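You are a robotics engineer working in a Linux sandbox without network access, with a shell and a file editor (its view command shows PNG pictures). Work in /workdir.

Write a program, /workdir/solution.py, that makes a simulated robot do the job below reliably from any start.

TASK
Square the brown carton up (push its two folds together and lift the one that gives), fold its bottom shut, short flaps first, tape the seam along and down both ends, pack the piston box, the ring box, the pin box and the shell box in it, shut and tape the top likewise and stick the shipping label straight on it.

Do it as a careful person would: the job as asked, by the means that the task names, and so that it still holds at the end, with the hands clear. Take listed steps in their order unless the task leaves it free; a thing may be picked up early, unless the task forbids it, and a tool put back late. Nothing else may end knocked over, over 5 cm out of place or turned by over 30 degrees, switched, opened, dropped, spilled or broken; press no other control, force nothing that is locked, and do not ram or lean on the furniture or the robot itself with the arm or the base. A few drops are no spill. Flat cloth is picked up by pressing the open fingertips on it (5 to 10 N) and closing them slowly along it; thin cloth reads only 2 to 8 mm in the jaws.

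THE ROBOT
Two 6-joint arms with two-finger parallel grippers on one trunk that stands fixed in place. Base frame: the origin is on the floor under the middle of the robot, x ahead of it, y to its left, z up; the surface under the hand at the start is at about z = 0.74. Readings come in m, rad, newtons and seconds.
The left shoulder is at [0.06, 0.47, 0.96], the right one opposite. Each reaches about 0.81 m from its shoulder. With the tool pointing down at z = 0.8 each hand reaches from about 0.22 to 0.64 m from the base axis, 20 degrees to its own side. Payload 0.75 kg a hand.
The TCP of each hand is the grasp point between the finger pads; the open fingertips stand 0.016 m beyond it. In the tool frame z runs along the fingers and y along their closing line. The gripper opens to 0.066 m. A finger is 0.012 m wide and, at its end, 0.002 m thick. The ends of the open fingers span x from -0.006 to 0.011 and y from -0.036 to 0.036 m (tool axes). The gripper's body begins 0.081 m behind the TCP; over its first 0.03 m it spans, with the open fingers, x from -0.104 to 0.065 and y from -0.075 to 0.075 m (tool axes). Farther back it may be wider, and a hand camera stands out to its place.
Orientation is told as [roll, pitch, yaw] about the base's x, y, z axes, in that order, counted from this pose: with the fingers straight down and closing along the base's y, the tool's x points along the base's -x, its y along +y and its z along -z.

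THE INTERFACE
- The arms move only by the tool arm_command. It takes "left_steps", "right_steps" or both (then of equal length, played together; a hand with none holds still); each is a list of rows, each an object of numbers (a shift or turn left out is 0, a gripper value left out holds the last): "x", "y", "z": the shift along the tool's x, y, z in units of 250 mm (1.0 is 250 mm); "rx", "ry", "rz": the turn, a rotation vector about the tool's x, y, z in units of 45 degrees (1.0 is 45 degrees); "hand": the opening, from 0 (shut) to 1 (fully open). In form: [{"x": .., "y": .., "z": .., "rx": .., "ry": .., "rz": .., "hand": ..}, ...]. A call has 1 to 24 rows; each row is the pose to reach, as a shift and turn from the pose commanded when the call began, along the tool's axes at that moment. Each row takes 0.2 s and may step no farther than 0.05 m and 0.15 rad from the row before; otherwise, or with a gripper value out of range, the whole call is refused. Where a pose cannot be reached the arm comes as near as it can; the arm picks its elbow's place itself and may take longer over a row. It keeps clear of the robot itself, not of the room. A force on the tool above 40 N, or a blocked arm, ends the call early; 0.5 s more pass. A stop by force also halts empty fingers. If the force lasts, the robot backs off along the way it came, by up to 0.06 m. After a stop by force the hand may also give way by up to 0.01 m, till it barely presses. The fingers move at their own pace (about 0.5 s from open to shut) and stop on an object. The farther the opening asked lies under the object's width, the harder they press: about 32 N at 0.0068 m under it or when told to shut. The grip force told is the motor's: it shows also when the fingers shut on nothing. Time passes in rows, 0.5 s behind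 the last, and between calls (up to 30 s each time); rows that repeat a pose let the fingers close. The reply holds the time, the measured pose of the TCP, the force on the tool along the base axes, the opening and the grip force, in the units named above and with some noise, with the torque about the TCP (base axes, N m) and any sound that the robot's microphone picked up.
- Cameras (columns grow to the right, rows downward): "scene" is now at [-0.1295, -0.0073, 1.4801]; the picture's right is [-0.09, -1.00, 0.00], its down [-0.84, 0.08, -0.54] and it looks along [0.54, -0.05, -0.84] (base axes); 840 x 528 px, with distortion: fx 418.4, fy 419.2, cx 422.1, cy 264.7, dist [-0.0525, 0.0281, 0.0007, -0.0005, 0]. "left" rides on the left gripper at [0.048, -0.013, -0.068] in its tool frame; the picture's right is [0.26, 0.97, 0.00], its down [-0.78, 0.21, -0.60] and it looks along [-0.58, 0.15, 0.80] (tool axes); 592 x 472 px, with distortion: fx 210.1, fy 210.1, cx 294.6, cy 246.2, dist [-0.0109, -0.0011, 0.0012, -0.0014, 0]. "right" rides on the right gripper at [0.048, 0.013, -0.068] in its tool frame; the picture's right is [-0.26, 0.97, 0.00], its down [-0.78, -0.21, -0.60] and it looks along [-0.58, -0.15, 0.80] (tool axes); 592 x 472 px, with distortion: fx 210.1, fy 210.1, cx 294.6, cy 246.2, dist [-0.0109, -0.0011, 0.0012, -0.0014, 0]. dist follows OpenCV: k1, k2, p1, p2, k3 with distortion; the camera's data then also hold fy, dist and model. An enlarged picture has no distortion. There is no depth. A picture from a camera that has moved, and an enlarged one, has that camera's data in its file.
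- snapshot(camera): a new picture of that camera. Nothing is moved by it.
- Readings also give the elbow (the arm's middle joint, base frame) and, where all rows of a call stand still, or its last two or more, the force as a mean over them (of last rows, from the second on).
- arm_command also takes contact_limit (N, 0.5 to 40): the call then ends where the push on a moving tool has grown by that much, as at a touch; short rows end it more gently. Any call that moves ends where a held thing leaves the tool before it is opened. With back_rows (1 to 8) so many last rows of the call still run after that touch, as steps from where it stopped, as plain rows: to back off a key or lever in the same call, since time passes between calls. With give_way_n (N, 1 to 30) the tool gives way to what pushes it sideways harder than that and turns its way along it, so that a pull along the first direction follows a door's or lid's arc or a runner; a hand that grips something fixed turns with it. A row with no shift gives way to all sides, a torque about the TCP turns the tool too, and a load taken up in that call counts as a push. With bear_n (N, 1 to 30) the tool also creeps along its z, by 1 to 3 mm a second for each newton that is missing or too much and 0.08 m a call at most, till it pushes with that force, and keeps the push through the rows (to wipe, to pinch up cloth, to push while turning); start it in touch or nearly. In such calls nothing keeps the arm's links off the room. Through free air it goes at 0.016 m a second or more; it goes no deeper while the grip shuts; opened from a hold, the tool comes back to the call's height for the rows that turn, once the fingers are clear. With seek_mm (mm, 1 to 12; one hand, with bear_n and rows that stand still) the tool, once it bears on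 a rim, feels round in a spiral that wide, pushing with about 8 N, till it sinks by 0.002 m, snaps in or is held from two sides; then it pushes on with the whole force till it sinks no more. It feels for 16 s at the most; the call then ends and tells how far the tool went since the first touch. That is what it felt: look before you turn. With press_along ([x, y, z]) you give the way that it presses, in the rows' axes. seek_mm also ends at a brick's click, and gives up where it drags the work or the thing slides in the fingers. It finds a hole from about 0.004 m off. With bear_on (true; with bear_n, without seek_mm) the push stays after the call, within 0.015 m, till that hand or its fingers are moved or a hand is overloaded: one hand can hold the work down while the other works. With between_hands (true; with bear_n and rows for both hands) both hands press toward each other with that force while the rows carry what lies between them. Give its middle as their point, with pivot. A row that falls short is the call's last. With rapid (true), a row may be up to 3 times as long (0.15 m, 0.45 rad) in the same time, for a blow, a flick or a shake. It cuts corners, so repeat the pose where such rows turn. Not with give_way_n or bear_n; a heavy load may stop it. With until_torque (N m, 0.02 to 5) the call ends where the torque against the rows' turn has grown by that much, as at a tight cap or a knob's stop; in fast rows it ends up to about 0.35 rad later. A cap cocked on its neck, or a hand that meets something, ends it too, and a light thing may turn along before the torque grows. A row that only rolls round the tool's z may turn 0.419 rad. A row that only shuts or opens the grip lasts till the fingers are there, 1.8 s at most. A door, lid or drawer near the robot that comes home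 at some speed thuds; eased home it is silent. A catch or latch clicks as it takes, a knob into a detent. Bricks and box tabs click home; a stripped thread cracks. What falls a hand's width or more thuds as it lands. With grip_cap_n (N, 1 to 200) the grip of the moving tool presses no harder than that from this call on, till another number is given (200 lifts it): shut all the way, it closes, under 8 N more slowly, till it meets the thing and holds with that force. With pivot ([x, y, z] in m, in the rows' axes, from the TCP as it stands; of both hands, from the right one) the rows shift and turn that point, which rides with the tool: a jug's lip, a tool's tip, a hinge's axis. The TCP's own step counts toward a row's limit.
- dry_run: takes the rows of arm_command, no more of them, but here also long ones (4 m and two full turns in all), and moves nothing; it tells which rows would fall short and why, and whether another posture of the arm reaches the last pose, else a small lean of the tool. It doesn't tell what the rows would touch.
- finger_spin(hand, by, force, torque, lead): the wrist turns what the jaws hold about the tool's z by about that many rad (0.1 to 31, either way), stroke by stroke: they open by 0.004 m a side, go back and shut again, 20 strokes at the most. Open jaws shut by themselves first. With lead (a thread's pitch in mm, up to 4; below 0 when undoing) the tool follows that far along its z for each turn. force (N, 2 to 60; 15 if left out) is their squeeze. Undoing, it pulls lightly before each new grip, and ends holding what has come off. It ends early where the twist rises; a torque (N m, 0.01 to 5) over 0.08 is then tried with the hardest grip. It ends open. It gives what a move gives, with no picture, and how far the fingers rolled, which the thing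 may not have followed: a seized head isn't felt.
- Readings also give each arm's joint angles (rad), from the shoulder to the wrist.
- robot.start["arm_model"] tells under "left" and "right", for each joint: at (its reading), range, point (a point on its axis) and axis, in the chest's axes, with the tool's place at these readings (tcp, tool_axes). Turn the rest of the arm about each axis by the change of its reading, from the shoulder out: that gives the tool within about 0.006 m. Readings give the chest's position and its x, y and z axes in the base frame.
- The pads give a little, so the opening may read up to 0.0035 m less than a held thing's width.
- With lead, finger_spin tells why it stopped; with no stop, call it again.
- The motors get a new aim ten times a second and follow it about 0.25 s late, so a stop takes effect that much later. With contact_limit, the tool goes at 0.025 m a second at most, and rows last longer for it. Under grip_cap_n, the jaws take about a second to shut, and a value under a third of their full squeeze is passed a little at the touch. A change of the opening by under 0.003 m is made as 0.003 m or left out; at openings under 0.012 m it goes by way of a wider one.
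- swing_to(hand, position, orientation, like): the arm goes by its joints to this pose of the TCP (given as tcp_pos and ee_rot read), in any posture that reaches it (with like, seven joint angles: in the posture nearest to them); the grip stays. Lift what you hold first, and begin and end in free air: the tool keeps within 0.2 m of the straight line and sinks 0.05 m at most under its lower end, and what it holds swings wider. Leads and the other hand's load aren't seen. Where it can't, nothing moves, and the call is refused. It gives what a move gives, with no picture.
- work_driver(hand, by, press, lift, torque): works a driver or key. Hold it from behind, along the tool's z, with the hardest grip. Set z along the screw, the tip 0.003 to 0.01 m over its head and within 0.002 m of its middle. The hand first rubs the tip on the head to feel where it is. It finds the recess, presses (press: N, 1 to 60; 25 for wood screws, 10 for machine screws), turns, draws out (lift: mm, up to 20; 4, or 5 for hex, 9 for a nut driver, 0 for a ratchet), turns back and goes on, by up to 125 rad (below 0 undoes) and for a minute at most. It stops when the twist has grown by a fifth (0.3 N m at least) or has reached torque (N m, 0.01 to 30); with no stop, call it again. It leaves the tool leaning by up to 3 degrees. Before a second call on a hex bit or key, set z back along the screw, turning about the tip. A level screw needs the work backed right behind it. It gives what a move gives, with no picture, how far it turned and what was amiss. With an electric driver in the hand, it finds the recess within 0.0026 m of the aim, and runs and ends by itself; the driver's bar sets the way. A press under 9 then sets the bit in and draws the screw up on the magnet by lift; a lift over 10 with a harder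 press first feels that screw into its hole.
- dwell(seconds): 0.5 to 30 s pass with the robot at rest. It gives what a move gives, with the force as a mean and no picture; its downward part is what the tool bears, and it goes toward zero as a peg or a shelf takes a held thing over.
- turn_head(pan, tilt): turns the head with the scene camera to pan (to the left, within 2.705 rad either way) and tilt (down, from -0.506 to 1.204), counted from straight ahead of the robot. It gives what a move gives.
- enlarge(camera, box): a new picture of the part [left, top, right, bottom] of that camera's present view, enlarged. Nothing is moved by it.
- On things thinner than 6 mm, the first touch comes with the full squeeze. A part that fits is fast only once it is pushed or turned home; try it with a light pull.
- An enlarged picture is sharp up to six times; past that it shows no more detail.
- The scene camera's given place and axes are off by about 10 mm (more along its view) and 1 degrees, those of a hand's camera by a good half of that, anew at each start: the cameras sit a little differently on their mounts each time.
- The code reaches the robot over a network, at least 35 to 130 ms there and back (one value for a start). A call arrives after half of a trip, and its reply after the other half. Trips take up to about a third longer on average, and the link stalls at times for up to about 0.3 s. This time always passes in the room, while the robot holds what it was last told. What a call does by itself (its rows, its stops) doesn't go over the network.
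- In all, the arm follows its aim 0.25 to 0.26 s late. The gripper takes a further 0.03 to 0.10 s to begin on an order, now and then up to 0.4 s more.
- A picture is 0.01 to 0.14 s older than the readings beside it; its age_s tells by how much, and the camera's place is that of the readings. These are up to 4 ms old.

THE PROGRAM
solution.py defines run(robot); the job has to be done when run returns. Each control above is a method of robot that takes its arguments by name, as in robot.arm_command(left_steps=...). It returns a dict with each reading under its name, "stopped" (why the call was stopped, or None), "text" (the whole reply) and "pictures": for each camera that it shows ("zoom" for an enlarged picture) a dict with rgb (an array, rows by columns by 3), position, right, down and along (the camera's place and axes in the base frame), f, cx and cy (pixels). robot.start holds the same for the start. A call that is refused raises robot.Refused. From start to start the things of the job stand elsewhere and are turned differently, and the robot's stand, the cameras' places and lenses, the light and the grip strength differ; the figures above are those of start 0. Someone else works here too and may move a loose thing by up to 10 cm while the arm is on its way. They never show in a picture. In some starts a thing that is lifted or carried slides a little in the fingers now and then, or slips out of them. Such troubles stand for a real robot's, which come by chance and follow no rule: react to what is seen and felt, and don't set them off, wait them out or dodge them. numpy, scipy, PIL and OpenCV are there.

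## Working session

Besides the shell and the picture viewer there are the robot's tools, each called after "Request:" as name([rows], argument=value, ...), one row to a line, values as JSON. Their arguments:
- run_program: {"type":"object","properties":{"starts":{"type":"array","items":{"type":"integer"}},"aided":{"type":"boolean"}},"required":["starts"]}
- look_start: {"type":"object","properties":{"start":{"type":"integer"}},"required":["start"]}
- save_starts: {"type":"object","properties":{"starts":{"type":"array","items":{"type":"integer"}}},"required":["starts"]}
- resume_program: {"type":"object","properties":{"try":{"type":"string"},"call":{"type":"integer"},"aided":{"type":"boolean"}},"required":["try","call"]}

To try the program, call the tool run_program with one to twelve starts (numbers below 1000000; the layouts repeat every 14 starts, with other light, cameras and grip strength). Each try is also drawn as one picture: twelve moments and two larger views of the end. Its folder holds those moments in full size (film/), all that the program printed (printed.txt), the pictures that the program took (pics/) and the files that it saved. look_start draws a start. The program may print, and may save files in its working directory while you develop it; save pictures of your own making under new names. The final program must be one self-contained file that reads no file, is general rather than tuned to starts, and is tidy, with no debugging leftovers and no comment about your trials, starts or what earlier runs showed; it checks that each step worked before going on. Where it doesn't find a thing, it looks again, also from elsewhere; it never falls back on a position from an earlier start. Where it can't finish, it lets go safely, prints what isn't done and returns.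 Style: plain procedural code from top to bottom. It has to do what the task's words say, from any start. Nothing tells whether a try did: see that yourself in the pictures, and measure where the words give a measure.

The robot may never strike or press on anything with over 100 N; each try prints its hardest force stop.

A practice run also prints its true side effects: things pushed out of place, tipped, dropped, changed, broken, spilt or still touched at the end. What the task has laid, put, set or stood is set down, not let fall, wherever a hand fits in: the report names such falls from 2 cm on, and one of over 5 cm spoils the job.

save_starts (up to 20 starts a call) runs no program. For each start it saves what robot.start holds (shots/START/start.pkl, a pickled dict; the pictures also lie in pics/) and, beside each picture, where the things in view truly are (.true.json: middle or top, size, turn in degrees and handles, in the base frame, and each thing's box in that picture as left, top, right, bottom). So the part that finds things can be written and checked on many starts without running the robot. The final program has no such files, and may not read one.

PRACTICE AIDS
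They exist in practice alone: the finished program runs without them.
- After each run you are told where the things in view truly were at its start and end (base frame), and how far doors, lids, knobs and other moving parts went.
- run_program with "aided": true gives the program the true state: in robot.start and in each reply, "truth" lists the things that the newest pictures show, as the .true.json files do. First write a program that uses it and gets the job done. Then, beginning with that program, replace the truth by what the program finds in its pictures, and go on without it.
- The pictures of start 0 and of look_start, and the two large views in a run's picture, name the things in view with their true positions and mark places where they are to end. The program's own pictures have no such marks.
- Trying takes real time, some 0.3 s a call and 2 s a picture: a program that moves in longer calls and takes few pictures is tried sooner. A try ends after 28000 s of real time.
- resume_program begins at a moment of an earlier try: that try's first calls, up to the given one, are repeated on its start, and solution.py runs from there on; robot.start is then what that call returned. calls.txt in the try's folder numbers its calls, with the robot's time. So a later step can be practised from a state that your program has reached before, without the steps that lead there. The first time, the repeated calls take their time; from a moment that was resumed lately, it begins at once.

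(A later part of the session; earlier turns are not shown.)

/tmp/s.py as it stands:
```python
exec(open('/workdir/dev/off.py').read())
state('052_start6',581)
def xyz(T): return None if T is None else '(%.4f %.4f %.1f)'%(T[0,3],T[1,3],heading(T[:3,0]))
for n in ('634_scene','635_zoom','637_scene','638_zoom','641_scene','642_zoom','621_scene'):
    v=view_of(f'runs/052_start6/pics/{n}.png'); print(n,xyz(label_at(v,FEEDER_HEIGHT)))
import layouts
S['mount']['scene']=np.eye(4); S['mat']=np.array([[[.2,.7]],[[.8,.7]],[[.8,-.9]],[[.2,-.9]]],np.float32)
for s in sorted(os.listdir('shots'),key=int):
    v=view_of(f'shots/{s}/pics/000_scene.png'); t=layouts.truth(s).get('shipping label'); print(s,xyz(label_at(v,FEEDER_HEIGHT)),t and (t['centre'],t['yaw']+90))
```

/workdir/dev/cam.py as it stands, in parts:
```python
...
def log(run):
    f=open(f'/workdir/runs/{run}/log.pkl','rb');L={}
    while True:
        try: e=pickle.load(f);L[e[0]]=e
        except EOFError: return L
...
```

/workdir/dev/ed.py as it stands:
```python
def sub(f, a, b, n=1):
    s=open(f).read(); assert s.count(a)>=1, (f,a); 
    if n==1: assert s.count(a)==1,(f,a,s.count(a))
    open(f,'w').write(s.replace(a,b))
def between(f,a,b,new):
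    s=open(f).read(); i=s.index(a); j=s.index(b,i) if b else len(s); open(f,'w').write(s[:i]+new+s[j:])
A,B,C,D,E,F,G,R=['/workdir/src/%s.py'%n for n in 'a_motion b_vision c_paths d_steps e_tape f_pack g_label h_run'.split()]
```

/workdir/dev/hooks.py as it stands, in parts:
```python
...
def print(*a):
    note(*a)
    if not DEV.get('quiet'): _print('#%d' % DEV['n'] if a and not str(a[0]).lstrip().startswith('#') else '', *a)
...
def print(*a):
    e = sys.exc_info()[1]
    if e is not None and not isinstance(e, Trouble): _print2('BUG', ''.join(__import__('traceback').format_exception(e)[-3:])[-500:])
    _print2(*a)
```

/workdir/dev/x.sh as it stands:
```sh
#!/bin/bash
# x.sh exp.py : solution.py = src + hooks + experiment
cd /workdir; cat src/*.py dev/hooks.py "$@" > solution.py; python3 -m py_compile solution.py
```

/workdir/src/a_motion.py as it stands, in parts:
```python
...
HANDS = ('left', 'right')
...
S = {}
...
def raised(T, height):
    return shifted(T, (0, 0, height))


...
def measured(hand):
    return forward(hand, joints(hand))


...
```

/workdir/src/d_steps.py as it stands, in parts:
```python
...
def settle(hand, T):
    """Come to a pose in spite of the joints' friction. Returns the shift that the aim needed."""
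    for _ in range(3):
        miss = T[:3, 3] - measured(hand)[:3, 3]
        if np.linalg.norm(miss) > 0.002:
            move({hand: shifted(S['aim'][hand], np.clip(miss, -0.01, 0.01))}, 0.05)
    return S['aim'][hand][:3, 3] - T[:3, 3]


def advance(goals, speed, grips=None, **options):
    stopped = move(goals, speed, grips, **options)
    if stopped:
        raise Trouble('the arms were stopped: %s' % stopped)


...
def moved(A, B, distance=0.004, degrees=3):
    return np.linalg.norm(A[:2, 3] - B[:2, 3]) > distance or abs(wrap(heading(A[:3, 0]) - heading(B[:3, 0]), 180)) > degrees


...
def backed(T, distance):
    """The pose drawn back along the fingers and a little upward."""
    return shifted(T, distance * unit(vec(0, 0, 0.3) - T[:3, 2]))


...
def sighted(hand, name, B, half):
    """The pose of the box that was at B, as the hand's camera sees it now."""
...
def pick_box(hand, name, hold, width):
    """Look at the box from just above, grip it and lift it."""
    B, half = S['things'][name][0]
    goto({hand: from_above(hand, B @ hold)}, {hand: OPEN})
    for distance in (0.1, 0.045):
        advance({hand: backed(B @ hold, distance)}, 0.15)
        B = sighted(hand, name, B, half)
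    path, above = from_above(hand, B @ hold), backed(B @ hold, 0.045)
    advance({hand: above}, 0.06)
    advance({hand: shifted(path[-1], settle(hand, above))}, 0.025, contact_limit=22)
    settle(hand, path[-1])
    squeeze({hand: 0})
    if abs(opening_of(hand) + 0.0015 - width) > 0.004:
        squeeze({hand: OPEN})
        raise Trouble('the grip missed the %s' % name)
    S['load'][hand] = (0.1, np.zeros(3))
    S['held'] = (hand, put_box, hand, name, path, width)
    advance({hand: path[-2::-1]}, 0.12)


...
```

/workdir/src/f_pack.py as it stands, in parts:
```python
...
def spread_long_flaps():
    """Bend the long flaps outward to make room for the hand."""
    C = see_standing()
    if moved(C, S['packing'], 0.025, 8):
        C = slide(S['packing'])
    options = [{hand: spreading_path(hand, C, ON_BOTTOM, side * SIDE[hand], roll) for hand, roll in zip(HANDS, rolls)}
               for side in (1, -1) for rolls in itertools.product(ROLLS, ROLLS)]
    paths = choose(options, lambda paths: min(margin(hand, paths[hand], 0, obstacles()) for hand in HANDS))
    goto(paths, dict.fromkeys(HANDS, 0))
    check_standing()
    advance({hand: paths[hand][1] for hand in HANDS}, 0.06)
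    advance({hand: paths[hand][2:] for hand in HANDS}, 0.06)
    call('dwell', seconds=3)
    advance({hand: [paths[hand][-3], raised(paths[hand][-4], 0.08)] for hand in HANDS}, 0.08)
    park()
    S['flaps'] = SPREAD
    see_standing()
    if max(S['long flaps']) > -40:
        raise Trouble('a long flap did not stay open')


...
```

```bash
cd /workdir && sed -n 1,330p src/b_vision.py
```

```text
# ---------------------------------------------------------------- seeing

def first_tint(view, t):
    """The mat's colour, as the least red of the common ones where the picture shows the middle of the bench."""
    uv = coords(t[::4, ::4, 2] > 4.2) * 4
    uv = uv[(np.abs(on_level(view, uv, 0)[:, :2] - (0.5, 0)) < (0.22, 0.4)).all(1)]
    if len(uv) < 500:
        raise Trouble('the bench is not in sight')
    seen = t[uv[:, 1], uv[:, 0]]
    return np.median(seen[np.abs(seen[:, 0] - np.percentile(seen[:, 0], 10)) < 0.08], axis=0)


def tints(view, rgb):
    """Red and blue against green, and brightness, as logarithms counted from the colour of the green mat."""
    c = np.log(cv2.GaussianBlur(rgb.astype(np.float32), (0, 0), 0.6) + 8)
    t = np.dstack([c[..., 0] - c[..., 1], c[..., 2] - c[..., 1], c[..., 1]])
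    camera = view['camera']
    if camera not in S['mat tint']:
        S['mat tint'][camera] = [first_tint(view, t)] * 2
    mat = (np.abs(t[..., :2] - S['mat tint'][camera][0][:2]) < (0.08, 0.1)).all(2) & (t[..., 2] > 4.2)
    if mat.mean() > 0.03:
        S['mat tint'][camera][1] = np.median(t[mat], axis=0)
    return (t - S['mat tint'][camera][1]).transpose(2, 0, 1)


def digest(picture, camera):
    """A picture's lens, its camera's true pose and its masks of colours."""
    left, _, right = np.linalg.svd(np.c_[picture['right'], picture['down'], picture['along']])
    given = pose(picture['position'], left @ right)
    arm = measured(camera) @ inv(forward(camera, read_joints(camera))) if camera in HANDS else np.eye(4)
    view = dict(
        camera=camera, pose=arm @ given @ S['mount'][camera], dist=np.array(picture.get('dist', np.zeros(5)), float),
        K=np.array([[picture['f'], 0, picture['cx']], [0, picture.get('fy', picture['f']), picture['cy']], [0, 0, 1.0]]))
    red, blue, light = tints(view, picture['rgb'])
    burnt = (picture['rgb'][..., 1] > 243) & (blue > -0.05)
    pale = burnt | (np.abs(red - 0.17) < 0.12) & (np.abs(blue - 0.09) < 0.14) & (light > -0.2)
    return dict(
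        view, light=light, foreign=np.maximum(np.hypot(red, blue) / 0.44, np.maximum(-light / 1.1, light / 0.9)),
        mat=(np.abs(red) < 0.08) & (np.abs(blue) < 0.08) & (light > -0.55) & (light < 0.45),
        brown=(red > 0.27) & (red < 0.5) & (blue < np.where(light < -0.8, -0.03, -0.1)) & (blue > -0.42) & (light > -1.9),
        orange=(red > 0.44) & (red < 0.85) & (blue < -0.42) & (light > -1.0),
        yellow=(red > 0.1) & (red < 0.44) & (blue < -0.48) & (light > -0.4),
        warm=red - blue > np.where(light > 0.15, 0.24, 0.45), vivid=red - blue > 0.58,
        pink=(red > 0.55) & (blue > -0.4), red=(red > 0.8) & (blue > -0.4),
        blue=(blue > 0.35) & (red < 0.05), green=(red < -0.16) & (blue < 0.05),
        pale=pale, white=burnt | pale & (light > 0.3), dark=light < -0.55)


def look(camera='scene'):
    return digest(call('snapshot', camera=camera)['pictures'][camera], camera)


def look_closely(view, point, radius):
    """An enlarged picture, from the view's camera, of what lies within the radius of a point."""
    centre = pixels(view, [point])[0]
    half = vec(1.3, 1) * max(radius * view['K'][0, 0] / np.linalg.norm(point - view['pose'][:3, 3]), 40)
    box = np.clip([centre - half, centre + half], 0, np.subtract(view['mat'].shape[::-1], 1)).astype(int)
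    if (box[1] - box[0]).min() < 20:
        return view
    return digest(call('enlarge', camera=view['camera'], box=box.ravel().tolist())['pictures']['zoom'], view['camera'])


def search(name, finder, *args):
    """Look for a thing with the head, then with the head turned, then from above with each idle hand."""
    found = finder(look(), *args)
    for pan in (0.35, -0.35):
        if found is None:
            call('turn_head', pan=pan, tilt=0.9)
            found = finder(look(), *args)
            call('turn_head', pan=0.0, tilt=0.8)
    for hand in HANDS:
        if found is None and parked(hand):
            goto({hand: [pose((0.5, -0.2 * SIDE[hand], 1.08), rot('y', -25) @ DOWN @ rot('z', 180))]})
            found = finder(look(hand), *args)
            park(hand)
    if found is None:
        raise Trouble('the %s is not in sight' % name)
    return found


def pixels(view, points):
    local = apply(inv(view['pose']), points)
    local[:, 2] = np.maximum(local[:, 2], 0.3 * np.linalg.norm(local[:, :2], axis=1) + 1e-6)
    return cv2.projectPoints(local, np.zeros(3), np.zeros(3), view['K'], view['dist'])[0][:, 0]


def rays(view, uv):
    """Unit directions, in the camera's axes, through these pixels."""
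    if not len(uv):
        return np.zeros((0, 3))
    flat = cv2.undistortPoints(np.array(uv, float).reshape(-1, 1, 2), view['K'], view['dist'])[:, 0]
    return np.c_[flat, np.ones(len(flat))] / np.sqrt(1 + (flat ** 2).sum(1))[:, None]


def on_level(view, uv, height):
    """Where these pixels lie if they show something at this height over the table."""
    way, eye = rays(view, uv) @ view['pose'][:3, :3].T, view['pose'][:3, 3]
    return eye + way * ((TABLE + height - eye[2]) / np.minimum(way[:, 2], -0.01))[:, None]


def grown(mask, n):
    return cv2.dilate(mask.astype(np.uint8), np.ones((2 * n + 1, 2 * n + 1), np.uint8)) > 0


def shrunk(mask, n):
    return ~grown(~mask, n)


def coords(mask):
    return np.argwhere(mask)[:, ::-1]


def blobs(mask, least=20):
    """The connected parts of a mask, largest first."""
    _, labels, stats, _ = cv2.connectedComponentsWithStats(mask.astype(np.uint8))
    areas = stats[1:, cv2.CC_STAT_AREA]
    return [labels == i + 1 for i in np.argsort(-areas)[:12] if areas[i] >= least]


def outline(view, mask, count=250):
    """Rays to the border between the mat and the thing that the mask shows."""
    n = 3 if view['K'][0, 0] < 500 else 5
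    wanted = grown(shrunk(view['mat'], 1), n + 1) & grown(mask, n)
    level, points = view['foreign'] - 0.5, []
    for a, b, way in ((level[:, :-1], level[:, 1:], (1, 0)), (level[:-1], level[1:], (0, 1))):
        i, j = np.nonzero((a * b < 0) & wanted[:a.shape[0], :a.shape[1]])
        points.append(np.c_[j, i] + np.outer(a[i, j] / (a[i, j] - b[i, j]), way))
    points = np.vstack(points)
    return rays(view, points[::len(points) // count + 1])


def skyline(view, mask, count=60):
    """Rays to the border between the thing that the mask shows and something white behind it."""
    points = coords(grown(mask, 1) & ~mask & grown(shrunk(view['white'] & ~grown(mask, 2), 1), 4))
    return rays(view, points[::max(6, len(points) // count + 1)])


def rim(view, mask, near, count=250):
    """Rays to a mask's border within an area, except where the black fingers or the picture's edge cut it off."""
    hidden = grown(shrunk(view['dark'] & ~mask, 2), 5)
    hidden[:3], hidden[-3:], hidden[:, :3], hidden[:, -3:] = True, True, True, True
    points = coords(mask & ~shrunk(mask, 1) & near & ~hidden)
    return rays(view, points[::len(points) // count + 1])


def plugged(mask):
    """The mask without its holes."""
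    borders = cv2.findContours(mask.astype(np.uint8), cv2.RETR_EXTERNAL, cv2.CHAIN_APPROX_SIMPLE)[0]
    return cv2.drawContours(np.zeros(mask.shape, np.uint8), borders, -1, 1, -1) > 0


def filled(mask):
    hull = cv2.convexHull(coords(mask).astype(np.int32))
    return cv2.fillConvexPoly(np.zeros(mask.shape, np.uint8), hull, 1) > 0


def area_of(view, mask, place):
    return mask.sum() * (np.linalg.norm(place - view['pose'][:3, 3]) / view['K'][0, 0]) ** 2


def block(T, low, high):
    return apply(T, list(itertools.product(*zip(low, high))))


def disc(T, centre, radius, width):
    return apply(T, [(centre[0] + radius * cos(a), centre[1] + radius * sin(a), z)
                     for a in range(0, 360, 15) for z in (-width / 2, width / 2)])


def drawn(view, parts):
    """The mask that these convex parts would fill in a picture."""
    mask = np.zeros(view['mat'].shape, np.uint8)
    for part in parts:
        cv2.fillConvexPoly(mask, cv2.convexHull(np.clip(pixels(view, part), -5000, 5000).round().astype(np.int32)), 1)
    return mask > 0


def agreement(view, mask, parts):
    """How well the parts cover the mask and nothing of the mat or of white things beside it, from 0 to 1."""
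    model = drawn(view, parts)
    hit = (model & mask).sum()
    return hit / max(1, hit + (mask & ~model).sum() + (model & (view['mat'] | view['white'] & ~mask)).sum())


def nearest_edges(directions, parts):
    """For each ray, the two corners of the nearest edge in the outline of convex parts given in the camera's axes."""
    facing = axes(np.vstack(parts).mean(0), x=(1, 0, 0))
    least, pairs, first = np.full(len(directions), np.inf), np.zeros((len(directions), 2), int), 0
    for part in parts:
        flat = part @ facing
        a = cv2.convexHull((flat[:, :2] / flat[:, 2:]).astype(np.float32), returnPoints=False)[:, 0]
        b = np.roll(a, -1)
        normals = np.cross(part[b], part[a])
        outside = directions @ (normals / (np.linalg.norm(normals, axis=1)[:, None] + 1e-12)).T
        better = outside.max(1) < least
        least[better] = outside.max(1)[better]
        pairs[better] = first + np.c_[a, b][outside.argmax(1)[better]]
        first += len(part)
    return pairs


def fit(outlines, model, start, spread, reach=0.03):
    """Fit a model's numbers to outlines. model(numbers) gives convex parts and a camera pose for each outline.

    Returns the numbers and the share of the outlines' points that lie on the model's outline."""
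    start, spread = np.array(start, float), np.array(spread, float)

    def misses(x, pairs):
        parts, cameras = model(start + x * spread)
        corners, found = np.vstack(parts), []
        for directions, T, pair in zip(outlines, cameras, pairs):
            local = apply(inv(T), corners)
            normals = np.cross(local[pair[:, 1]], local[pair[:, 0]])
            found.append((normals * directions).sum(1) / (np.linalg.norm(normals, axis=1) + 1e-12)
                         * np.linalg.norm(local.mean(0)))
        return np.concatenate(found)

    x = np.zeros(len(start))
    for scale in np.geomspace(reach, 0.001, 4 + int(2.5 * np.log(reach / 0.001))):
        parts, cameras = model(start + x * spread)
        pairs = [nearest_edges(directions, [apply(inv(T), part) for part in parts])
                 for directions, T in zip(outlines, cameras)]
        miss = misses(x, pairs)
        weight = 1 / (1 + (miss / scale / 2) ** 2) / max(0.003, scale)
        slope = np.array([(misses(x + d, pairs) - miss) * weight / 1e-3 for d in 1e-3 * np.eye(len(x))]).T
        x -= np.linalg.solve(slope.T @ slope + np.eye(len(x)), slope.T @ (miss * weight) + x)
    return start + x * spread, np.mean(np.abs(misses(x, pairs)) < 0.0025)


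def best_fit(view, mask, model, starts, spread, reach=0.02):
    """Fit parts to one picture from several starts. Returns the best numbers and their quality from 0 to 1."""
    directions = outline(view, mask)
    if S['label hold'] is None:
        directions = np.vstack([directions, skyline(view, mask)])
    if len(directions) < 25:
        return None, 0.0
    best = (None, 0.0)
    for start in starts:
        numbers, share = fit([directions], lambda x: (model(x), [view['pose']]), start, spread, reach)
        quality = share * agreement(view, mask, model(numbers))
        if quality > best[1]:
            best = (numbers, quality)
        if quality > 0.8:
            break
    return best


def centred(view, mask, model, start, height):
    """The start numbers, shifted in x and y so that the model's silhouette has the mask's middle."""
    start = np.array(start, float)
    middle = on_level(view, [coords(mask).mean(0)], height)[0]
    start[:2] += (middle - np.vstack(model(start)).mean(0))[:2]
    own = coords(drawn(view, model(start)))
    if len(own):
        start[:2] += (middle - on_level(view, [own.mean(0)], height)[0])[:2]
    return start


def on_mat(point):
    """How far inside the border of the bench's mat a point lies."""
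    return cv2.pointPolygonTest(S['mat'], (float(point[0]), float(point[1])), True)


# ---------------------------------------------------------------- the things

LENGTH, WIDTH, CARD, FLAP = 0.21, 0.15, 0.0037, 0.0762
LONG_WALL, SHORT_WALL = 0.101, 0.094
ON_FLAPS, ON_BOTTOM = LONG_WALL + FLAP, LONG_WALL + CARD
BOXES = {'piston box': ('blue', (0.054, 0.054, 0.052)), 'ring box': ('red', (0.056, 0.056, 0.020)),
         'pin box': ('green', (0.056, 0.028, 0.024)), 'shell box': ('yellow', (0.050, 0.040, 0.028))}
BOX_LABEL = (0.72, 0.88)
ROLLER = vec(0.235, -0.0335, 0)
ROLL, ROLL_RADIUS, GUN_HEIGHT = vec(0.125, 0.0245, 0), 0.055, 0.029
LYING_SPREAD = (0.03, 0.03, 0.0005, 0.002, 0.002, 0.2)
HEAD_SPREAD = np.repeat((0.012, 0.017), 3)
LABEL_SIZE, BITE, FEEDER_HEIGHT = (0.114, 0.076), 0.015, 0.075
FROM_JAWS, FROM_FEEDER = (0.75, 0.27, 0.1), (0.0, 0.6, 0.4)


def carton_parts(T, shear=90, upper=(0, 0, 0, 0), lower=(0, 0, 0, 0)):
    """Walls and flaps of the carton. T is the middle of the tube, z along it; the flaps' angles count inward."""
    side = WIDTH * vec(cos(shear), sin(shear), 0)
    hinges = [vec(x * LENGTH / 2, 0, 0) + y * side / 2 for x, y in ((-1, -1), (1, -1), (1, 1), (-1, 1))]
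    parts = []
    for k in range(4):
        length, half = ((LENGTH, LONG_WALL / 2), (WIDTH, SHORT_WALL / 2))[k % 2]
        wall = T @ pose(hinges[k], axes((0, 0, 1), x=hinges[(k + 1) % 4] - hinges[k]))
        parts.append(block(wall, (-0.001, -CARD, -half), (length + 0.001, 0, half)))
        for way, angle in ((1, upper[k]), (-1, lower[k])):
            hinge = wall @ pose((0, 0, way * half), rot('x', -way * angle))
            parts.append(block(hinge, (0.0027, -CARD, 0), (length - 0.0027, 0, way * FLAP)))
    return parts


def lying(x, y, yaw, shear):
    """The middle of the tube when it lies on the long wall whose middle is at x, y."""
    return spot(x, y, yaw, CARD) @ pose(R=rot('x', 90)) @ pose(WIDTH / 2 * vec(cos(shear), sin(shear), 0))


def flat_parts(x):
    return carton_parts(lying(*x[:3], 2), 2)


def carton_mask(view):
    """The largest patch of card over the mat, with the tape on it, or None."""
    brown, either = shrunk(view['brown'], 1), shrunk(view['brown'] | view['orange'], 1)
    for patch in blobs(grown(either, 4), 1500):
        cards = blobs(patch & brown, patch.sum() // 40)
        if cards:
            mask = plugged(filled(np.any(cards, axis=0)) & either) & ~view['mat']
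            middle = on_level(view, [coords(mask).mean(0)], 0.05)[0]
            if on_mat(middle) > 0 and area_of(view, mask, middle) > 0.012:
                return mask
    return None


def carton_view(view):
    """An enlarged picture of the carton and its mask in that, or None."""
    mask = carton_mask(view)
    if mask is not None:
        view = look_closely(view, on_level(view, [coords(mask).mean(0)], 0.05)[0], 0.24)
        mask = carton_mask(view)
    return view, mask


def find_flat(view, doubt=0.01):
    """Where the flat carton lies: x, y and yaw of its lowest wall. The slits show which way round it is.
```

```bash
cd /workdir && sed -n 330,640p src/b_vision.py
```

```text
    The doubt is 1 as long as the camera has not been calibrated."""
    view, mask = carton_view(view)
    if mask is None:
        return None

    def as_seen(x, parts):
        return [apply(view['pose'] @ inv(view['pose'] @ nudge(x[3:])), part) for part in parts]

    corners = cv2.boxPoints(cv2.minAreaRect(on_level(view, coords(mask)[::7], 0.01)[:, :2].astype(np.float32)))
    yaw = heading(max(corners[1] - corners[0], corners[2] - corners[1], key=np.linalg.norm))
    best = (0.0, None)
    for turn in (yaw, yaw + 180):
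        start = np.r_[centred(view, mask, flat_parts, (0, 0, wrap(turn)), 0.01), np.zeros(6)]
        x, quality = best_fit(view, mask, lambda x: as_seen(x, flat_parts(x)), [start], np.r_[0.05, 0.05, 10, doubt * HEAD_SPREAD])
        if quality > 0.6:
            slits = [block(spot(*x[:3]), (0.042, s * 0.06, 0.012), (0.048, s * 0.12, 0.012)) for s in (-1, 1)]
            slits = drawn(view, as_seen(x, slits))
            score = quality + (slits & view['dark']).sum() / max(1, slits.sum())
            if score > best[0]:
                best = (score, x[:3])
    return best[1]


def find_lying(view):
    """Where the opened tube lies: x, y and yaw of its lowest wall, and the angle of its corners."""
    view, mask = carton_view(view)
    if mask is None:
        return None

    def model(x):
        return carton_parts(lying(*x), x[3])

    starts = [centred(view, mask, model, (0, 0, yaw, shear), 0.05) for yaw in (-90, -60, -120) for shear in (85, 45)]
    x, quality = best_fit(view, mask, model, starts, (0.05, 0.05, 15, 25), 0.04)
    return x if quality > 0.75 else None


def find_standing(view, H, C, guesses):
    """The standing carton's frame, the angles of its upper flaps and that of its corners, from guesses at them."""
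    view, mask = carton_view(view)
    if mask is None:
        return None

    def model(x):
        return carton_parts(spot(*x[:3], H - LONG_WALL / 2), x[3], x[4:], [0 if H == ON_FLAPS else 90] * 4)

    starts = [np.r_[C[:2, 3], heading(C[:3, 0]), 90, flaps] for flaps in guesses]
    starts = starts[:1] + [centred(view, mask, model, start + turn * np.eye(8)[2], H / 2)
                           for turn in (0, 30, -30, 60, -60, 90) for start in starts]
    x, quality = best_fit(view, mask, model, starts, (0.05, 0.05, 15, 10, 12, 8, 12, 8), 0.03)
    return (spot(*x[:3]), x[4:], x[3]) if quality > 0.55 else None


def box_patches(view, name):
    """Patches of this box's colour with the white labels on them, and their places."""
    colour, size = BOXES[name]
    pixel = (view['pose'][2, 3] - TABLE) / view['K'][0, 0]
    join = int(0.004 / pixel) + 1
    labels = cv2.connectedComponents(view['white'].astype(np.uint8))[1]
    found = []
    for patch in blobs(grown(view[colour], join)):
        white = np.isin(labels, labels[patch & view['white']])
        place = on_level(view, [coords(patch).mean(0)], size[2] / 2)[0]
        merged = area_of(view, white, place) > 0.005
        if white.any():
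            mask = filled(patch & view[colour] | white & ~merged) & ~view['mat']
            place = on_level(view, [coords(mask).mean(0)], size[2] / 2)[0] if mask.any() else place
            if on_mat(place) > -0.03 and 0.0005 < area_of(view, mask, place) < 0.012:
                found.append((merged, mask, place))
    return [item[1:] for item in sorted(found, key=lambda item: item[0])]


def fit_box(view, name, around, radius):
    """The box near this place as a solid, whichever face it lies on, or None."""
    size = np.array(BOXES[name][1])
    for mask, place in box_patches(view, name):
        if np.linalg.norm((place - around)[:2]) < radius:
            best = (0.35, None)
            for half in (size / 2, size[[0, 2, 1]] / 2, size[[1, 2, 0]] / 2):
                x, quality = best_fit(view, mask, lambda x: [block(spot(*x, half[2]), -half, half)],
                                      [(*place[:2], yaw) for yaw in range(0, 180, 30)], (0.03, 0.03, 60), 0.008)
                if quality > best[0] + (0.1 if best[1] else 0):
                    best = (quality, (spot(*x, half[2]), half))
                if best[0] > 0.7:
                    break
            if best[1]:
                return best[1]
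    return None


def box_from_above(view, name, B, half):
    """The pose of a box that is about at B, from the label on its top; None if that isn't there."""
    face = drawn(view, [block(B, half * (-1, -1, 1), half)])
    coloured = view[BOXES[name][0]] & grown(drawn(view, [block(B, -half, half)]), 25)
    if not (face & view['pale']).any() or not coloured.any():
        return None
    bright = view['pale'] & (view['light'] > np.percentile(view['light'][face & view['pale']], 80) - 0.45)
    for area in (grown(face, 25), filled(coloured)):
        for patch in sorted(blobs(grown(bright & area, 2)), key=lambda patch: (patch & face).sum())[-1:]:
            points = on_level(view, coords(patch & bright & area), 2 * half[2])
            centre, size, angle = cv2.minAreaRect(points[:, :2].astype(np.float32))
            turn = wrap(angle - heading(B[:3, 0]), 180)
            share = np.sort((size if abs(turn) < 45 else size[::-1]) / (2 * half[:2]))
            if np.abs(share - BOX_LABEL).max() < 0.09:
                return pose((*centre, B[2, 3]), rot('z', wrap(turn, 90)) @ B[:3, :3])
    return None


def find_box(view, name):
    for _, place in box_patches(view, name):
        solid = fit_box(look_closely(view, place, 0.07), name, place, 0.04)
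        if solid:
            return solid
    return None


def gun_parts(G):
    """The handle, the roll, the roller and the tape between the two."""
    strip = apply(G, [(x, y, z) for x, y in ((0.166, 0.061), (0.244, -0.0255), (0.243, -0.0265)) for z in (-0.024, 0.024)])
    return [block(G, (-0.06, -0.01, -0.015), (0.06, 0.01, 0.015)), disc(G, ROLL, ROLL_RADIUS, 0.048),
            disc(G, ROLLER, 0.012, 0.048), strip]


def gun_solids(G):
    return [(G, vec(0.06, 0.01, 0.015)), (G @ pose(ROLL), vec(0.055, 0.055, 0.026)),
            (G @ pose((0.21, -0.02, 0)), vec(0.04, 0.03, 0.026))]


def fit_gun(view, G, spread, reach=0.02):
    """The gun's pose from its outline in a picture, starting at G; None if they don't agree."""
    size = reach * view['K'][0, 0] / np.linalg.norm(apply(G, ROLL) - view['pose'][:3, 3])
    best = (0.55, None)
    for mask in (view['warm'], view['vivid']):
        directions = rim(view, shrunk(grown(shrunk(mask, 1), 3), 2), grown(drawn(view, gun_parts(G)), int(size)))
        if len(directions) >= 40 and best[0] < 0.7:
            x, share = fit([directions], lambda x: (gun_parts(G @ nudge(x)), [view['pose']]), np.zeros(6), spread, reach)
            if share > best[0]:
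                best = (share, G @ nudge(x))
    return best[1]


def handles(view):
    """Poses at which a lying gun would have a long red patch for its handle, each with the red seen at its hub."""
    for patch in blobs(shrunk(view['red'], 1), 40):
        centre, size, angle = cv2.minAreaRect(on_level(view, coords(patch), GUN_HEIGHT)[:, :2].astype(np.float32))
        if 0.085 < max(size) < 0.17 and min(size) < 0.055 and on_mat(centre) > -0.06:
            for turn in (0, 180):
                G = spot(*centre, angle + 90 * (size[0] < size[1]) + turn, GUN_HEIGHT)
                hub = drawn(view, [disc(raised(G, 0.024), ROLL, 0.04, 0.001)])
                yield G, (hub & view['pink']).sum() / max(1, hub.sum())


def find_gun(view):
    """The pose of the tape gun that lies on the bench: first from its handle, then from its outline."""
    for G, hub in sorted(handles(view), key=lambda option: -option[1]):
        if hub > 0.1:
            G = fit_gun(look_closely(view, apply(G, (0.09, 0, 0)), 0.19), G, LYING_SPREAD, 0.02)
            if G is not None:
                return G
    return None


def white_sheets(view):
    """White patches with their print filled in and without thin glints that touch them."""
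    solid, n = plugged(view['white']), int(view['K'][0, 0] / 400) + 1
    return blobs(grown(shrunk(solid, n), n + 1) & solid, 150)


def label_places(view):
    """Poses of white sheets of about the label's size at the feeder's height, with x toward the robot; the best first."""
    found = []
    for patch in white_sheets(view):
        centre, size, angle = cv2.minAreaRect(on_level(view, coords(patch), FEEDER_HEIGHT)[:, :2].astype(np.float32))
        misfit = np.abs(np.subtract(sorted(size)[::-1], LABEL_SIZE)).max()
        if on_mat(centre) > 0.02 and misfit < 0.03:
            found.append((misfit, *centre, wrap(angle + 90 * (size[0] < size[1]), 180) + 180))
    return [spot(*item[1:], FEEDER_HEIGHT) for item in sorted(found)]


def label_thirds(L, droop, bends):
    """The frames at which the thirds of a label begin that hangs in a curve from its -x end, and that of its free end."""
    frames = [L @ pose((BITE - LABEL_SIZE[0] / 2, 0, 0), rot('y', bends[0] * droop)) @ pose((-BITE, 0, 0))]
    for bend in (*bends[1:], 0):
        frames.append(frames[-1] @ pose((LABEL_SIZE[0] / 3, 0, 0), rot('y', bend * droop)))
    return frames


def fit_label(view, L, droop, bends=FROM_JAWS):
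    """The pose of the label and how far it droops, from its outline and guesses at both; None if it isn't there."""
    def parts(x):
        return [block(T, (0, -LABEL_SIZE[1] / 2, 0), (LABEL_SIZE[0] / 3, LABEL_SIZE[1] / 2, 0.0002))
                for T in label_thirds(L @ nudge(x), x[6], bends)[:3]]

    start = vec(0, 0, 0, 0, 0, 0, droop)
    near = grown(drawn(view, parts(start)), 5)
    sheets = [sheet for sheet in white_sheets(view) if (sheet & near).sum() > 0.3 * near.sum()]
    if not sheets:
        return None
    x, share = fit([rim(view, sheets[0], sheets[0])], lambda x: (parts(x), [view['pose']]), start,
                   (0.01, 0.01, 0.0005, 0.01, 0.001, 0.2, 6), 0.015)
    return (L @ nudge(x), x[6]) if share > 0.7 else None


def find_label(view):
    """The pose of a level label that has its free end where the one on the feeder has it."""
    for L in label_places(view):
        closer = look_closely(view, L[:3, 3], 0.1)
        seen = fit_label(dict(closer, dark=np.zeros_like(closer['dark'])), L, 0, FROM_FEEDER)
        if seen is not None:
            end = label_thirds(*seen, FROM_FEEDER)[-1]
            return pose(end[:3, 3], rot('z', heading(-end[:3, 0]))) @ pose((LABEL_SIZE[0] / 2, 0, 0))
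    return None


def feeder_solids(L):
    return [(L @ pose((0.026, 0, -FEEDER_HEIGHT / 2)), vec(0.06, 0.06, FEEDER_HEIGHT / 2)), (L, vec(0.057, 0.038, 0.002))]


# ---------------------------------------------------------------- calibration

def viewpoints(hand, target, count):
    """Postures, as unlike as can be, from which the hand's camera looks at the target, in a short order."""
    options = []
    for bearing, tilt, roll, distance, wrist in itertools.product(
            range(0, 360, 45), (10, 30, 50), range(0, 360, 45), (0.19, 0.25), (1, -1)):
        R = rot('z', heading(target - shoulder(hand)) + bearing) @ rot('y', -tilt) @ DOWN @ rot('z', roll)
        T = pose(target - R[:, 2] * distance, R)
        q = solve(hand, T, wrist)
        if q is not None and np.abs(JOINT_RANGE - q[:, None]).min() > 0.2 and abs(q[4]) > 0.3 and T[2, 3] > 0.89 \
                and np.all(q > JOINT_RANGE[:, 0]) and np.all(q < JOINT_RANGE[:, 1]) and clearance([T], OPEN) > 0.04:
            options.append(q)
    if len(options) < count:
        raise Trouble('the carton lies too far from the %s arm' % hand)
    weighted, picked = np.array(options) * (3, 2, 2, 1, 1.5, 0.5), [0]
    while len(picked) < count:
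        picked.append(np.linalg.norm(weighted[:, None] - weighted[picked], axis=2).min(1).argmax())
    order = [S['q'][hand]]
    while picked:
        nearest = min(picked, key=lambda i: np.abs(options[i] - order[-1]).max())
        picked.remove(nearest)
        order.append(options[nearest])
    return order[1:]


def find_mat():
    view = look()
    points = on_level(view, coords(blobs(shrunk(view['mat'], 1))[0]), 0)
    S['mat'] = cv2.convexHull(points[:, :2].astype(np.float32))


def calibrate():
    """Find the joints' offsets and the cameras' true mounts from many views of the flat carton."""
    find_mat()
    before = search('carton', find_flat, 1)
    target = apply(spot(*before), (WIDTH / 2, 0, 0))
    shots = []
    for hand in HANDS:
        for q in viewpoints(hand, target, 8):
            swing({hand: route(hand, q)}, grips={hand: OPEN})
            call('dwell', seconds=0.5)
            view = look(hand)
            for card in blobs(grown(shrunk(view['brown'], 2), 2), 1500)[:1]:
                shots.append((hand, joints(hand), inv(measured(hand)) @ view['pose'], outline(view, card)))
        park(hand)
    if np.abs((search('carton', find_flat, 1) - before) / (0.005, 0.005, 1)).max() > 1:
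        raise Trouble('the carton was moved')
    view, mask = carton_view(look())

    def model(x):
        arms = dict(zip(HANDS, x[9:].reshape(2, 12)))
        return flat_parts(x), [view['pose'] @ nudge(x[3:9])] + [
            forward(hand, q + arms[hand][:6]) @ mount @ nudge(arms[hand][6:]) for hand, q, mount, _ in shots]

    spread = [0.05, 0.05, 10, *HEAD_SPREAD] + 2 * ([0.025] * 5 + [0.05] + [0.005] * 3 + [0.01] * 3)
    outlines = [outline(view, mask)] + [shot[3] for shot in shots]
    x, share = max((fit(outlines, model, np.r_[before, np.zeros(30)], spread, reach) for reach in (0.015, 0.04)),
                   key=lambda result: result[1])
    if share < 0.88 or len(shots) < 14:
        raise Trouble('the views of the carton do not agree')
    S['mount']['scene'] = S['mount']['scene'] @ nudge(x[3:9])
    for hand, arm in zip(HANDS, x[9:].reshape(2, 12)):
        S['offset'][hand] = S['offset'][hand] + arm[:6]
        S['mount'][hand] = S['mount'][hand] @ nudge(arm[6:])
        S['q'][hand] = S['q'][hand] + arm[:6]
        S['aim'][hand] = forward(hand, S['q'][hand])
    find_mat()


def wake(robot):
    S.update(robot=robot, now=robot.start, heard='', sent={}, aim={}, q={}, load=dict.fromkeys(HANDS, NO_LOAD),
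             way=dict.fromkeys(HANDS, np.zeros(6)), offset=dict.fromkeys(HANDS, np.zeros(6)),
             mount=dict.fromkeys(HANDS + ('scene',), np.eye(4)), things={}, held=None, dropped=set(), alarms=0)
    S.update({'label hold': None, 'mat tint': {}})
    halted()
    call('turn_head', pan=0.0, tilt=0.8)
    for hand in HANDS:
        anchor(hand)
    park()
```

```bash
cd /workdir && cat dev/off.py | head -60; cat dev/lg.py; ls runs | tail -30
```

```text
import sys,glob,time,pickle,os; sys.path.insert(0,'/workdir/dev')
import cam
from PIL import Image
for f in sorted(glob.glob('/workdir/src/*.py')): exec(compile(open(f).read(),f,'exec'))
np.set_printoptions(precision=3, suppress=True, linewidth=200)
S['mat tint']={}
def state(run,n=None):
    f=sorted(glob.glob(f'/workdir/runs/{run}/state_*.pkl'),key=lambda f:int(f.split('_')[-1][:-4]))[0] if n is None else f'/workdir/runs/{run}/state_{n}.pkl'
    s,d=pickle.load(open(f,'rb')); S.update(s); S['mat tint']={k:v if isinstance(v,list) else [v,v] for k,v in S['mat tint'].items()}; return d
def pics(run,kind): return sorted(glob.glob(f'/workdir/runs/{run}/pics/*_{kind}.png'),key=lambda f:int(os.path.basename(f).split('_')[0]))
def view_of(f,camera='scene'):
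    p=cam.load(f); v=digest(p,camera); v['rgb']=p['rgb']; return v
def overlay(v,parts,col=(255,0,255),im=None):
    im=v['rgb'].copy() if im is None else im
    for part in parts: cv2.polylines(im,[cv2.convexHull(np.clip(pixels(v,part),-5000,5000).round().astype(np.int32))],True,col,1)
    return im
def classes(v):
    im=np.full(v['rgb'].shape,128,np.uint8)
    for k,c in dict(mat=(60,110,100),dark=(0,0,0),white=(255,255,255),brown=(170,120,70),orange=(255,128,0),yellow=(255,255,0),red=(255,0,0),blue=(0,0,255),green=(0,255,0)).items(): im[v[k]]=c
    return im
def save(tiles,cols,name='m1.png',scale=1):
    h=max(t.shape[0] for t in tiles); w=max(t.shape[1] for t in tiles); out=np.zeros((h*((len(tiles)+cols-1)//cols),w*cols,3),np.uint8)
    for i,t in enumerate(tiles): out[i//cols*h:i//cols*h+t.shape[0],i%cols*w:i%cols*w+t.shape[1]]=t
    Image.fromarray(cv2.resize(out,None,fx=scale,fy=scale,interpolation=cv2.INTER_AREA if scale<1 else cv2.INTER_NEAREST)).save('/workdir/'+name)
def pic_at(run,n):
    """the picture file that call n took"""
    L=cam.log(run); kind=lambda e:'zoom' if e[1]=='enlarge' else e[2]['camera'] if e[1]=='snapshot' else None
    k=kind(L[n]); lines=open(f'/workdir/runs/{run}/calls.txt').read().split('\n'); first=min(L)
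    if k=='zoom': return pics(run,'zoom')[sum(1 for m in L if m<n and L[m][1]=='enlarge')]
    pose0=None
    for f in pics(run,k):
        p=cam.load(f)
    return None
def zooms(run):
    L=cam.log(run); return dict(zip([n for n in sorted(L) if L[n][1]=='enlarge'],pics(run,'zoom')))
def truth_at(L,n,name):
    for m in range(n,0,-1):
        for t in L[m][3].get('truth',[]) if m in L else []:
            if t['name']==name: return t
_LOGS={}
def log_of(run):
    if run not in _LOGS: _LOGS.clear(); _LOGS[run]=cam.log(run)
    return _LOGS[run]
def pic(run,n):
    L=log_of(run); calls=[m for m in sorted(L) if L[m][1] in ('snapshot','enlarge')]
    return [f for f in pics(run,'*') if not os.path.basename(f).startswith('000')][-len(calls):][calls.index(n)]
def view_at(run,n):
    L=log_of(run); _,name,args,r,st=L[n]; S.update(st); S['now']=cam.reading(L,n)
    return view_of(pic(run,n),args['camera'])
#!/usr/bin/env python3
"""lg.py run first last : tip positions, lag and force per call"""
exec(open('/workdir/dev/off.py').read())
L=cam.log(sys.argv[1])
for n in range(int(sys.argv[2]),int(sys.argv[3])+1):
    if n not in L or 'clock' not in L[n][3]: continue
    _,name,args,r,st=L[n]; S.update(st); S['now']=r
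    out=[]
    for h in HANDS:
        if h+'_steps' in args or len(sys.argv)>4:
            M=measured(h); out.append('%s tip %s lag %s F %s o%.0f'%(h[0],np.round((apply(M,(0,0,TIP))-(0,0,TABLE))*1000).astype(int),np.round((S['aim'][h][:3,3]-M[:3,3])*1000).astype(int),np.round(r[h+'_wrist_force']).astype(int),r[h+'_opening']*1000))
    print(n,' | '.join(out),'STOP' if r.get('stopped') else '')
063_start19
063_start20
063_start23
063_start24
063_start29
064_start16
064_start17
064_start20
064_start22
064_start31
064_start36
064_start40
064_start41
065_start16
065_start22
065_start36
065_start43
065_start47
065_start48
065_start53
065_start55
069_start1009
069_start1013
069_start1021
069_start1044
069_start1052
069_start1057
069_start1059
069_start48
069_start53
```

```bash
cd /workdir && cat > dev/misses.py <<'EOF'
exec(open('/workdir/dev/off.py').read())
for run in sys.argv[1:]:
    L=cam.log(run); out=[]
    for n in sorted(L):
        _,name,args,r,st=L[n]
        if name=='arm_command' and args.get('contact_limit')==22:
            h=[h for h in HANDS if h+'_steps' in args][0]
            S.update(st); S['now']=r; A=S['aim'][h].copy(); M=measured(h)
            # the next calls until the squeeze
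            m=n+1
            while m in L and L[m][1]=='arm_command' and not all('hand' in row and len(row)==1 for row in L[m][2].get(h+'_steps',[{}])): m+=1
            S.update(L[m-1][4]); S['now']=L[m-1][3] if 'clock' in L[m-1][3] else r
            out.append('%d:%s/%d'%(n,np.round((measured(h)[:3,3]-M[:3,3])*1000).astype(int).tolist(),m-n-1))
    print(run,' '.join(out))
EOF
python3 dev/misses.py $(ls runs | grep ^069); df -h /workdir | tail -1
```

```text
069_start1009 98:[0, 0, 0]/0 120:[0, 0, 0]/0 145:[2, -5, 1]/1 174:[0, 0, 0]/0 201:[0, 0, 0]/0 216:[-3, -1, -2]/1 429:[0, 0, 0]/0 455:[0, 0, 0]/0 480:[1, 1, -3]/3 499:[-2, 0, -3]/1 525:[2, 1, -3]/2
069_start1013 95:[-1, 1, -3]/1 119:[-1, -1, -1]/1 144:[0, 0, 0]/0 167:[-2, 1, -2]/3 390:[0, 0, 0]/0 417:[-2, 2, -2]/1 445:[0, 0, 0]/0 470:[0, 0, 0]/0
069_start1021 98:[-1, 0, -3]/1 124:[0, 0, 0]/0 322:[0, 0, 0]/0 349:[-1, 1, -4]/1 378:[-3, 0, 1]/2 402:[-3, -1, -1]/3 431:[-1, 0, -3]/1
069_start1044 98:[0, -1, 0]/1 121:[2, 2, -2]/1 144:[3, -2, -2]/1 168:[-4, 0, -7]/3 195:[0, 0, 0]/0 405:[0, 0, 0]/0 432:[0, 0, 0]/0 458:[0, -1, -4]/1 496:[1, 2, -2]/1
069_start1052 95:[-3, -3, 0]/1 119:[0, 0, 0]/0 145:[0, 0, 0]/0 361:[0, 0, 0]/0 388:[0, 0, 0]/0 419:[0, 0, 0]/0 439:[0, 0, 0]/0 464:[-3, 0, 0]/3
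069_start1057 107:[0, 0, 0]/0 128:[-1, 1, -4]/1 151:[0, 0, 0]/0 360:[0, 0, 0]/0 395:[-2, -1, -3]/1 421:[0, 0, 0]/0 445:[0, 0, 0]/0
069_start1059 98:[0, 0, 0]/0 120:[0, 0, 0]/0 142:[0, 0, 0]/0 165:[0, 0, 0]/0 371:[-1, -1, 1]/1 398:[3, 0, -1]/1 424:[-2, 0, -3]/1 450:[-1, 0, -2]/1
069_start48 94:[0, 0, 0]/0 117:[-2, -2, -3]/1 327:[1, 0, -2]/1 354:[0, 0, 0]/0 383:[0, 0, 0]/0 404:[-2, -2, -3]/1 432:[0, 0, 0]/0
069_start53 98:[0, 0, 0]/0 304:[3, 2, 1]/3 329:[-2, -2, -8]/3 360:[0, 0, 0]/0 385:[-1, 0, -2]/1 411:[-4, 2, -2]/1
/dev/vda        252G  9.9G   72G  13% /
```

```bash
cd /workdir && python3 dev/lg.py 069_start1009 474 486; echo; python3 dev/lg.py 069_start1044 165 174; echo; python3 dev/lg.py 069_start53 326 335; echo; python3 dev/lg.py 069_start53 301 310
```

```text
474 l tip [364 401 235] lag [-1 -1 -1] F [0 0 1] o66 
475 l tip [364 400 113] lag [-2  0 -3] F [0 0 2] o66 
477 l tip [366 402  56] lag [-1  0 -1] F [0 0 1] o66 
479 l tip [354 400  54] lag [-1  1  1] F [ 4  0 -2] o66 
480 l tip [355 398  14] lag [-2  3 -4] F [-2 -1 15] o66 
481 l tip [356 397  14] lag [-4  6 -8] F [-3 -6 23] o66 
482 l tip [359 397  13] lag [-10  10 -11] F [1 0 0] o66 STOP
483 l tip [356 399  11] lag [-3  2 -1] F [ 3  0 -2] o66 
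484 l tip [355 401  10] lag [-2  0  0] F [ 2 -1 -1] o0 
485 l tip [356 400  11] lag [-2  1 -1] F [ 1 -1 -2] o66 
486 l tip [356 401 238] lag [-1 -1 -3] F [ 0  0 -3] o66 

166 r tip [608 -86  70] lag [1 0 3] F [ 6  6 -3] o66 
167 r tip [608 -86  74] lag [ 1 -1  2] F [ 6  5 -3] o66 
168 r tip [636 -86  42] lag [-1 -1 -2] F [-6 -5  1] o66 
169 r tip [635 -87  39] lag [-2  0 -4] F [2 0 1] o66 
170 r tip [633 -86  32] lag [-1  0  1] F [1 1 1] o66 
171 r tip [632 -86  35] lag [1 0 3] F [ 1  1 -3] o66 
172 r tip [633 -86  37] lag [1 0 1] F [ 3  3 -1] o53 
173 r tip [577 -84 236] lag [ 1 -3  4] F [ 0 -1 -5] o53 
174 r tip [295 162 238] lag [ 0 -2  2] F [ 3  5 -3] o53 

326 l tip [631 299  82] lag [-1 -2 -4] F [ 3 -1  1] o66 
328 l tip [631 297  78] lag [0 0 1] F [ 4 -2  2] o66 
329 l tip [633 297  36] lag [-1 -1 -2] F [3 0 2] o66 
330 l tip [631 295  31] lag [0 0 1] F [ 5 -1  1] o66 
331 l tip [632 295  38] lag [ 0  0 -3] F [-8  2 -1] o66 
332 l tip [630 295  29] lag [1 1 3] F [1 0 1] o66 
333 l tip [630 296  29] lag [2 0 3] F [1 0 4] o53 
334 l tip [635 297 235] lag [ 0 -1  1] F [ 8 -3  1] o53 

302 l tip [635 302  78] lag [ 0 -2  1] F [10 -3 -1] o66 
303 l tip [634 301  80] lag [ 0 -3  0] F [-4  2 -2] o66 
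304 l tip [633 297  33] lag [3 0 2] F [-11   4   1] o66 
305 l tip [638 299  38] lag [ 1  1 -1] F [-10   3   1] o66 
306 l tip [636 301  32] lag [ 0 -1  0] F [12 -4 -2] o66 
307 l tip [636 300  34] lag [ 1 -1  1] F [ 0  0 -3] o66 
308 l tip [637 299  40] lag [-1  0 -6] F [-5  2 -2] o53 
309 l tip [634 302 138] lag [ 0  0 96] F [-8  3 -1] o0 STOP
310 l tip [636 301 153] lag [ -2   0 -15] F [-2  0 -2] o0 
```

```bash
cd /workdir && python3 - <<'EOF'
exec(open('/workdir/dev/ed.py').read())
sub(D,'''    """Come to a pose in spite of the joints' friction. Returns the shift that the aim needed."""
    for _ in range(3):
        miss = T[:3, 3] - measured(hand)[:3, 3]
        if np.linalg.norm(miss) > 0.002:
''','''    """Come to a pose in spite of the joints' friction, unless held back. Returns the shift that the aim needed."""
    for _ in range(3):
        miss, lag = (goal[:3, 3] - measured(hand)[:3, 3] for goal in (T, S['aim'][hand]))
        if np.linalg.norm(miss) > 0.002 and np.linalg.norm(lag) < 0.01:
''')
sub(D,'''    """Look at the box from just above, grip it and lift it."""''','''    """Look at the box from just above until it is seen twice at one place, grip it and lift it."""''')
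sub(D,'''    for distance in (0.1, 0.045):
        advance({hand: backed(B @ hold, distance)}, 0.15)
        B = sighted(hand, name, B, half)
''','''    for distance in (0.1, 0.045, 0.045, 0.045):
        advance({hand: backed(B @ hold, distance)}, 0.15)
        before, B = B, sighted(hand, name, B, half)
        if distance < 0.1 and not moved(B, before, 0.006, 8):
            break
''')
sub(F,'''    advance({hand: [paths[hand][-3], raised(paths[hand][-4], 0.08)] for hand in HANDS}, 0.08)''','''    advance({hand: [paths[hand][-3], paths[hand][0]] for hand in HANDS}, 0.08)''')
EOF
cat dev/e0.py; dev/x.sh dev/e0.py
```

```text
(no output)
```

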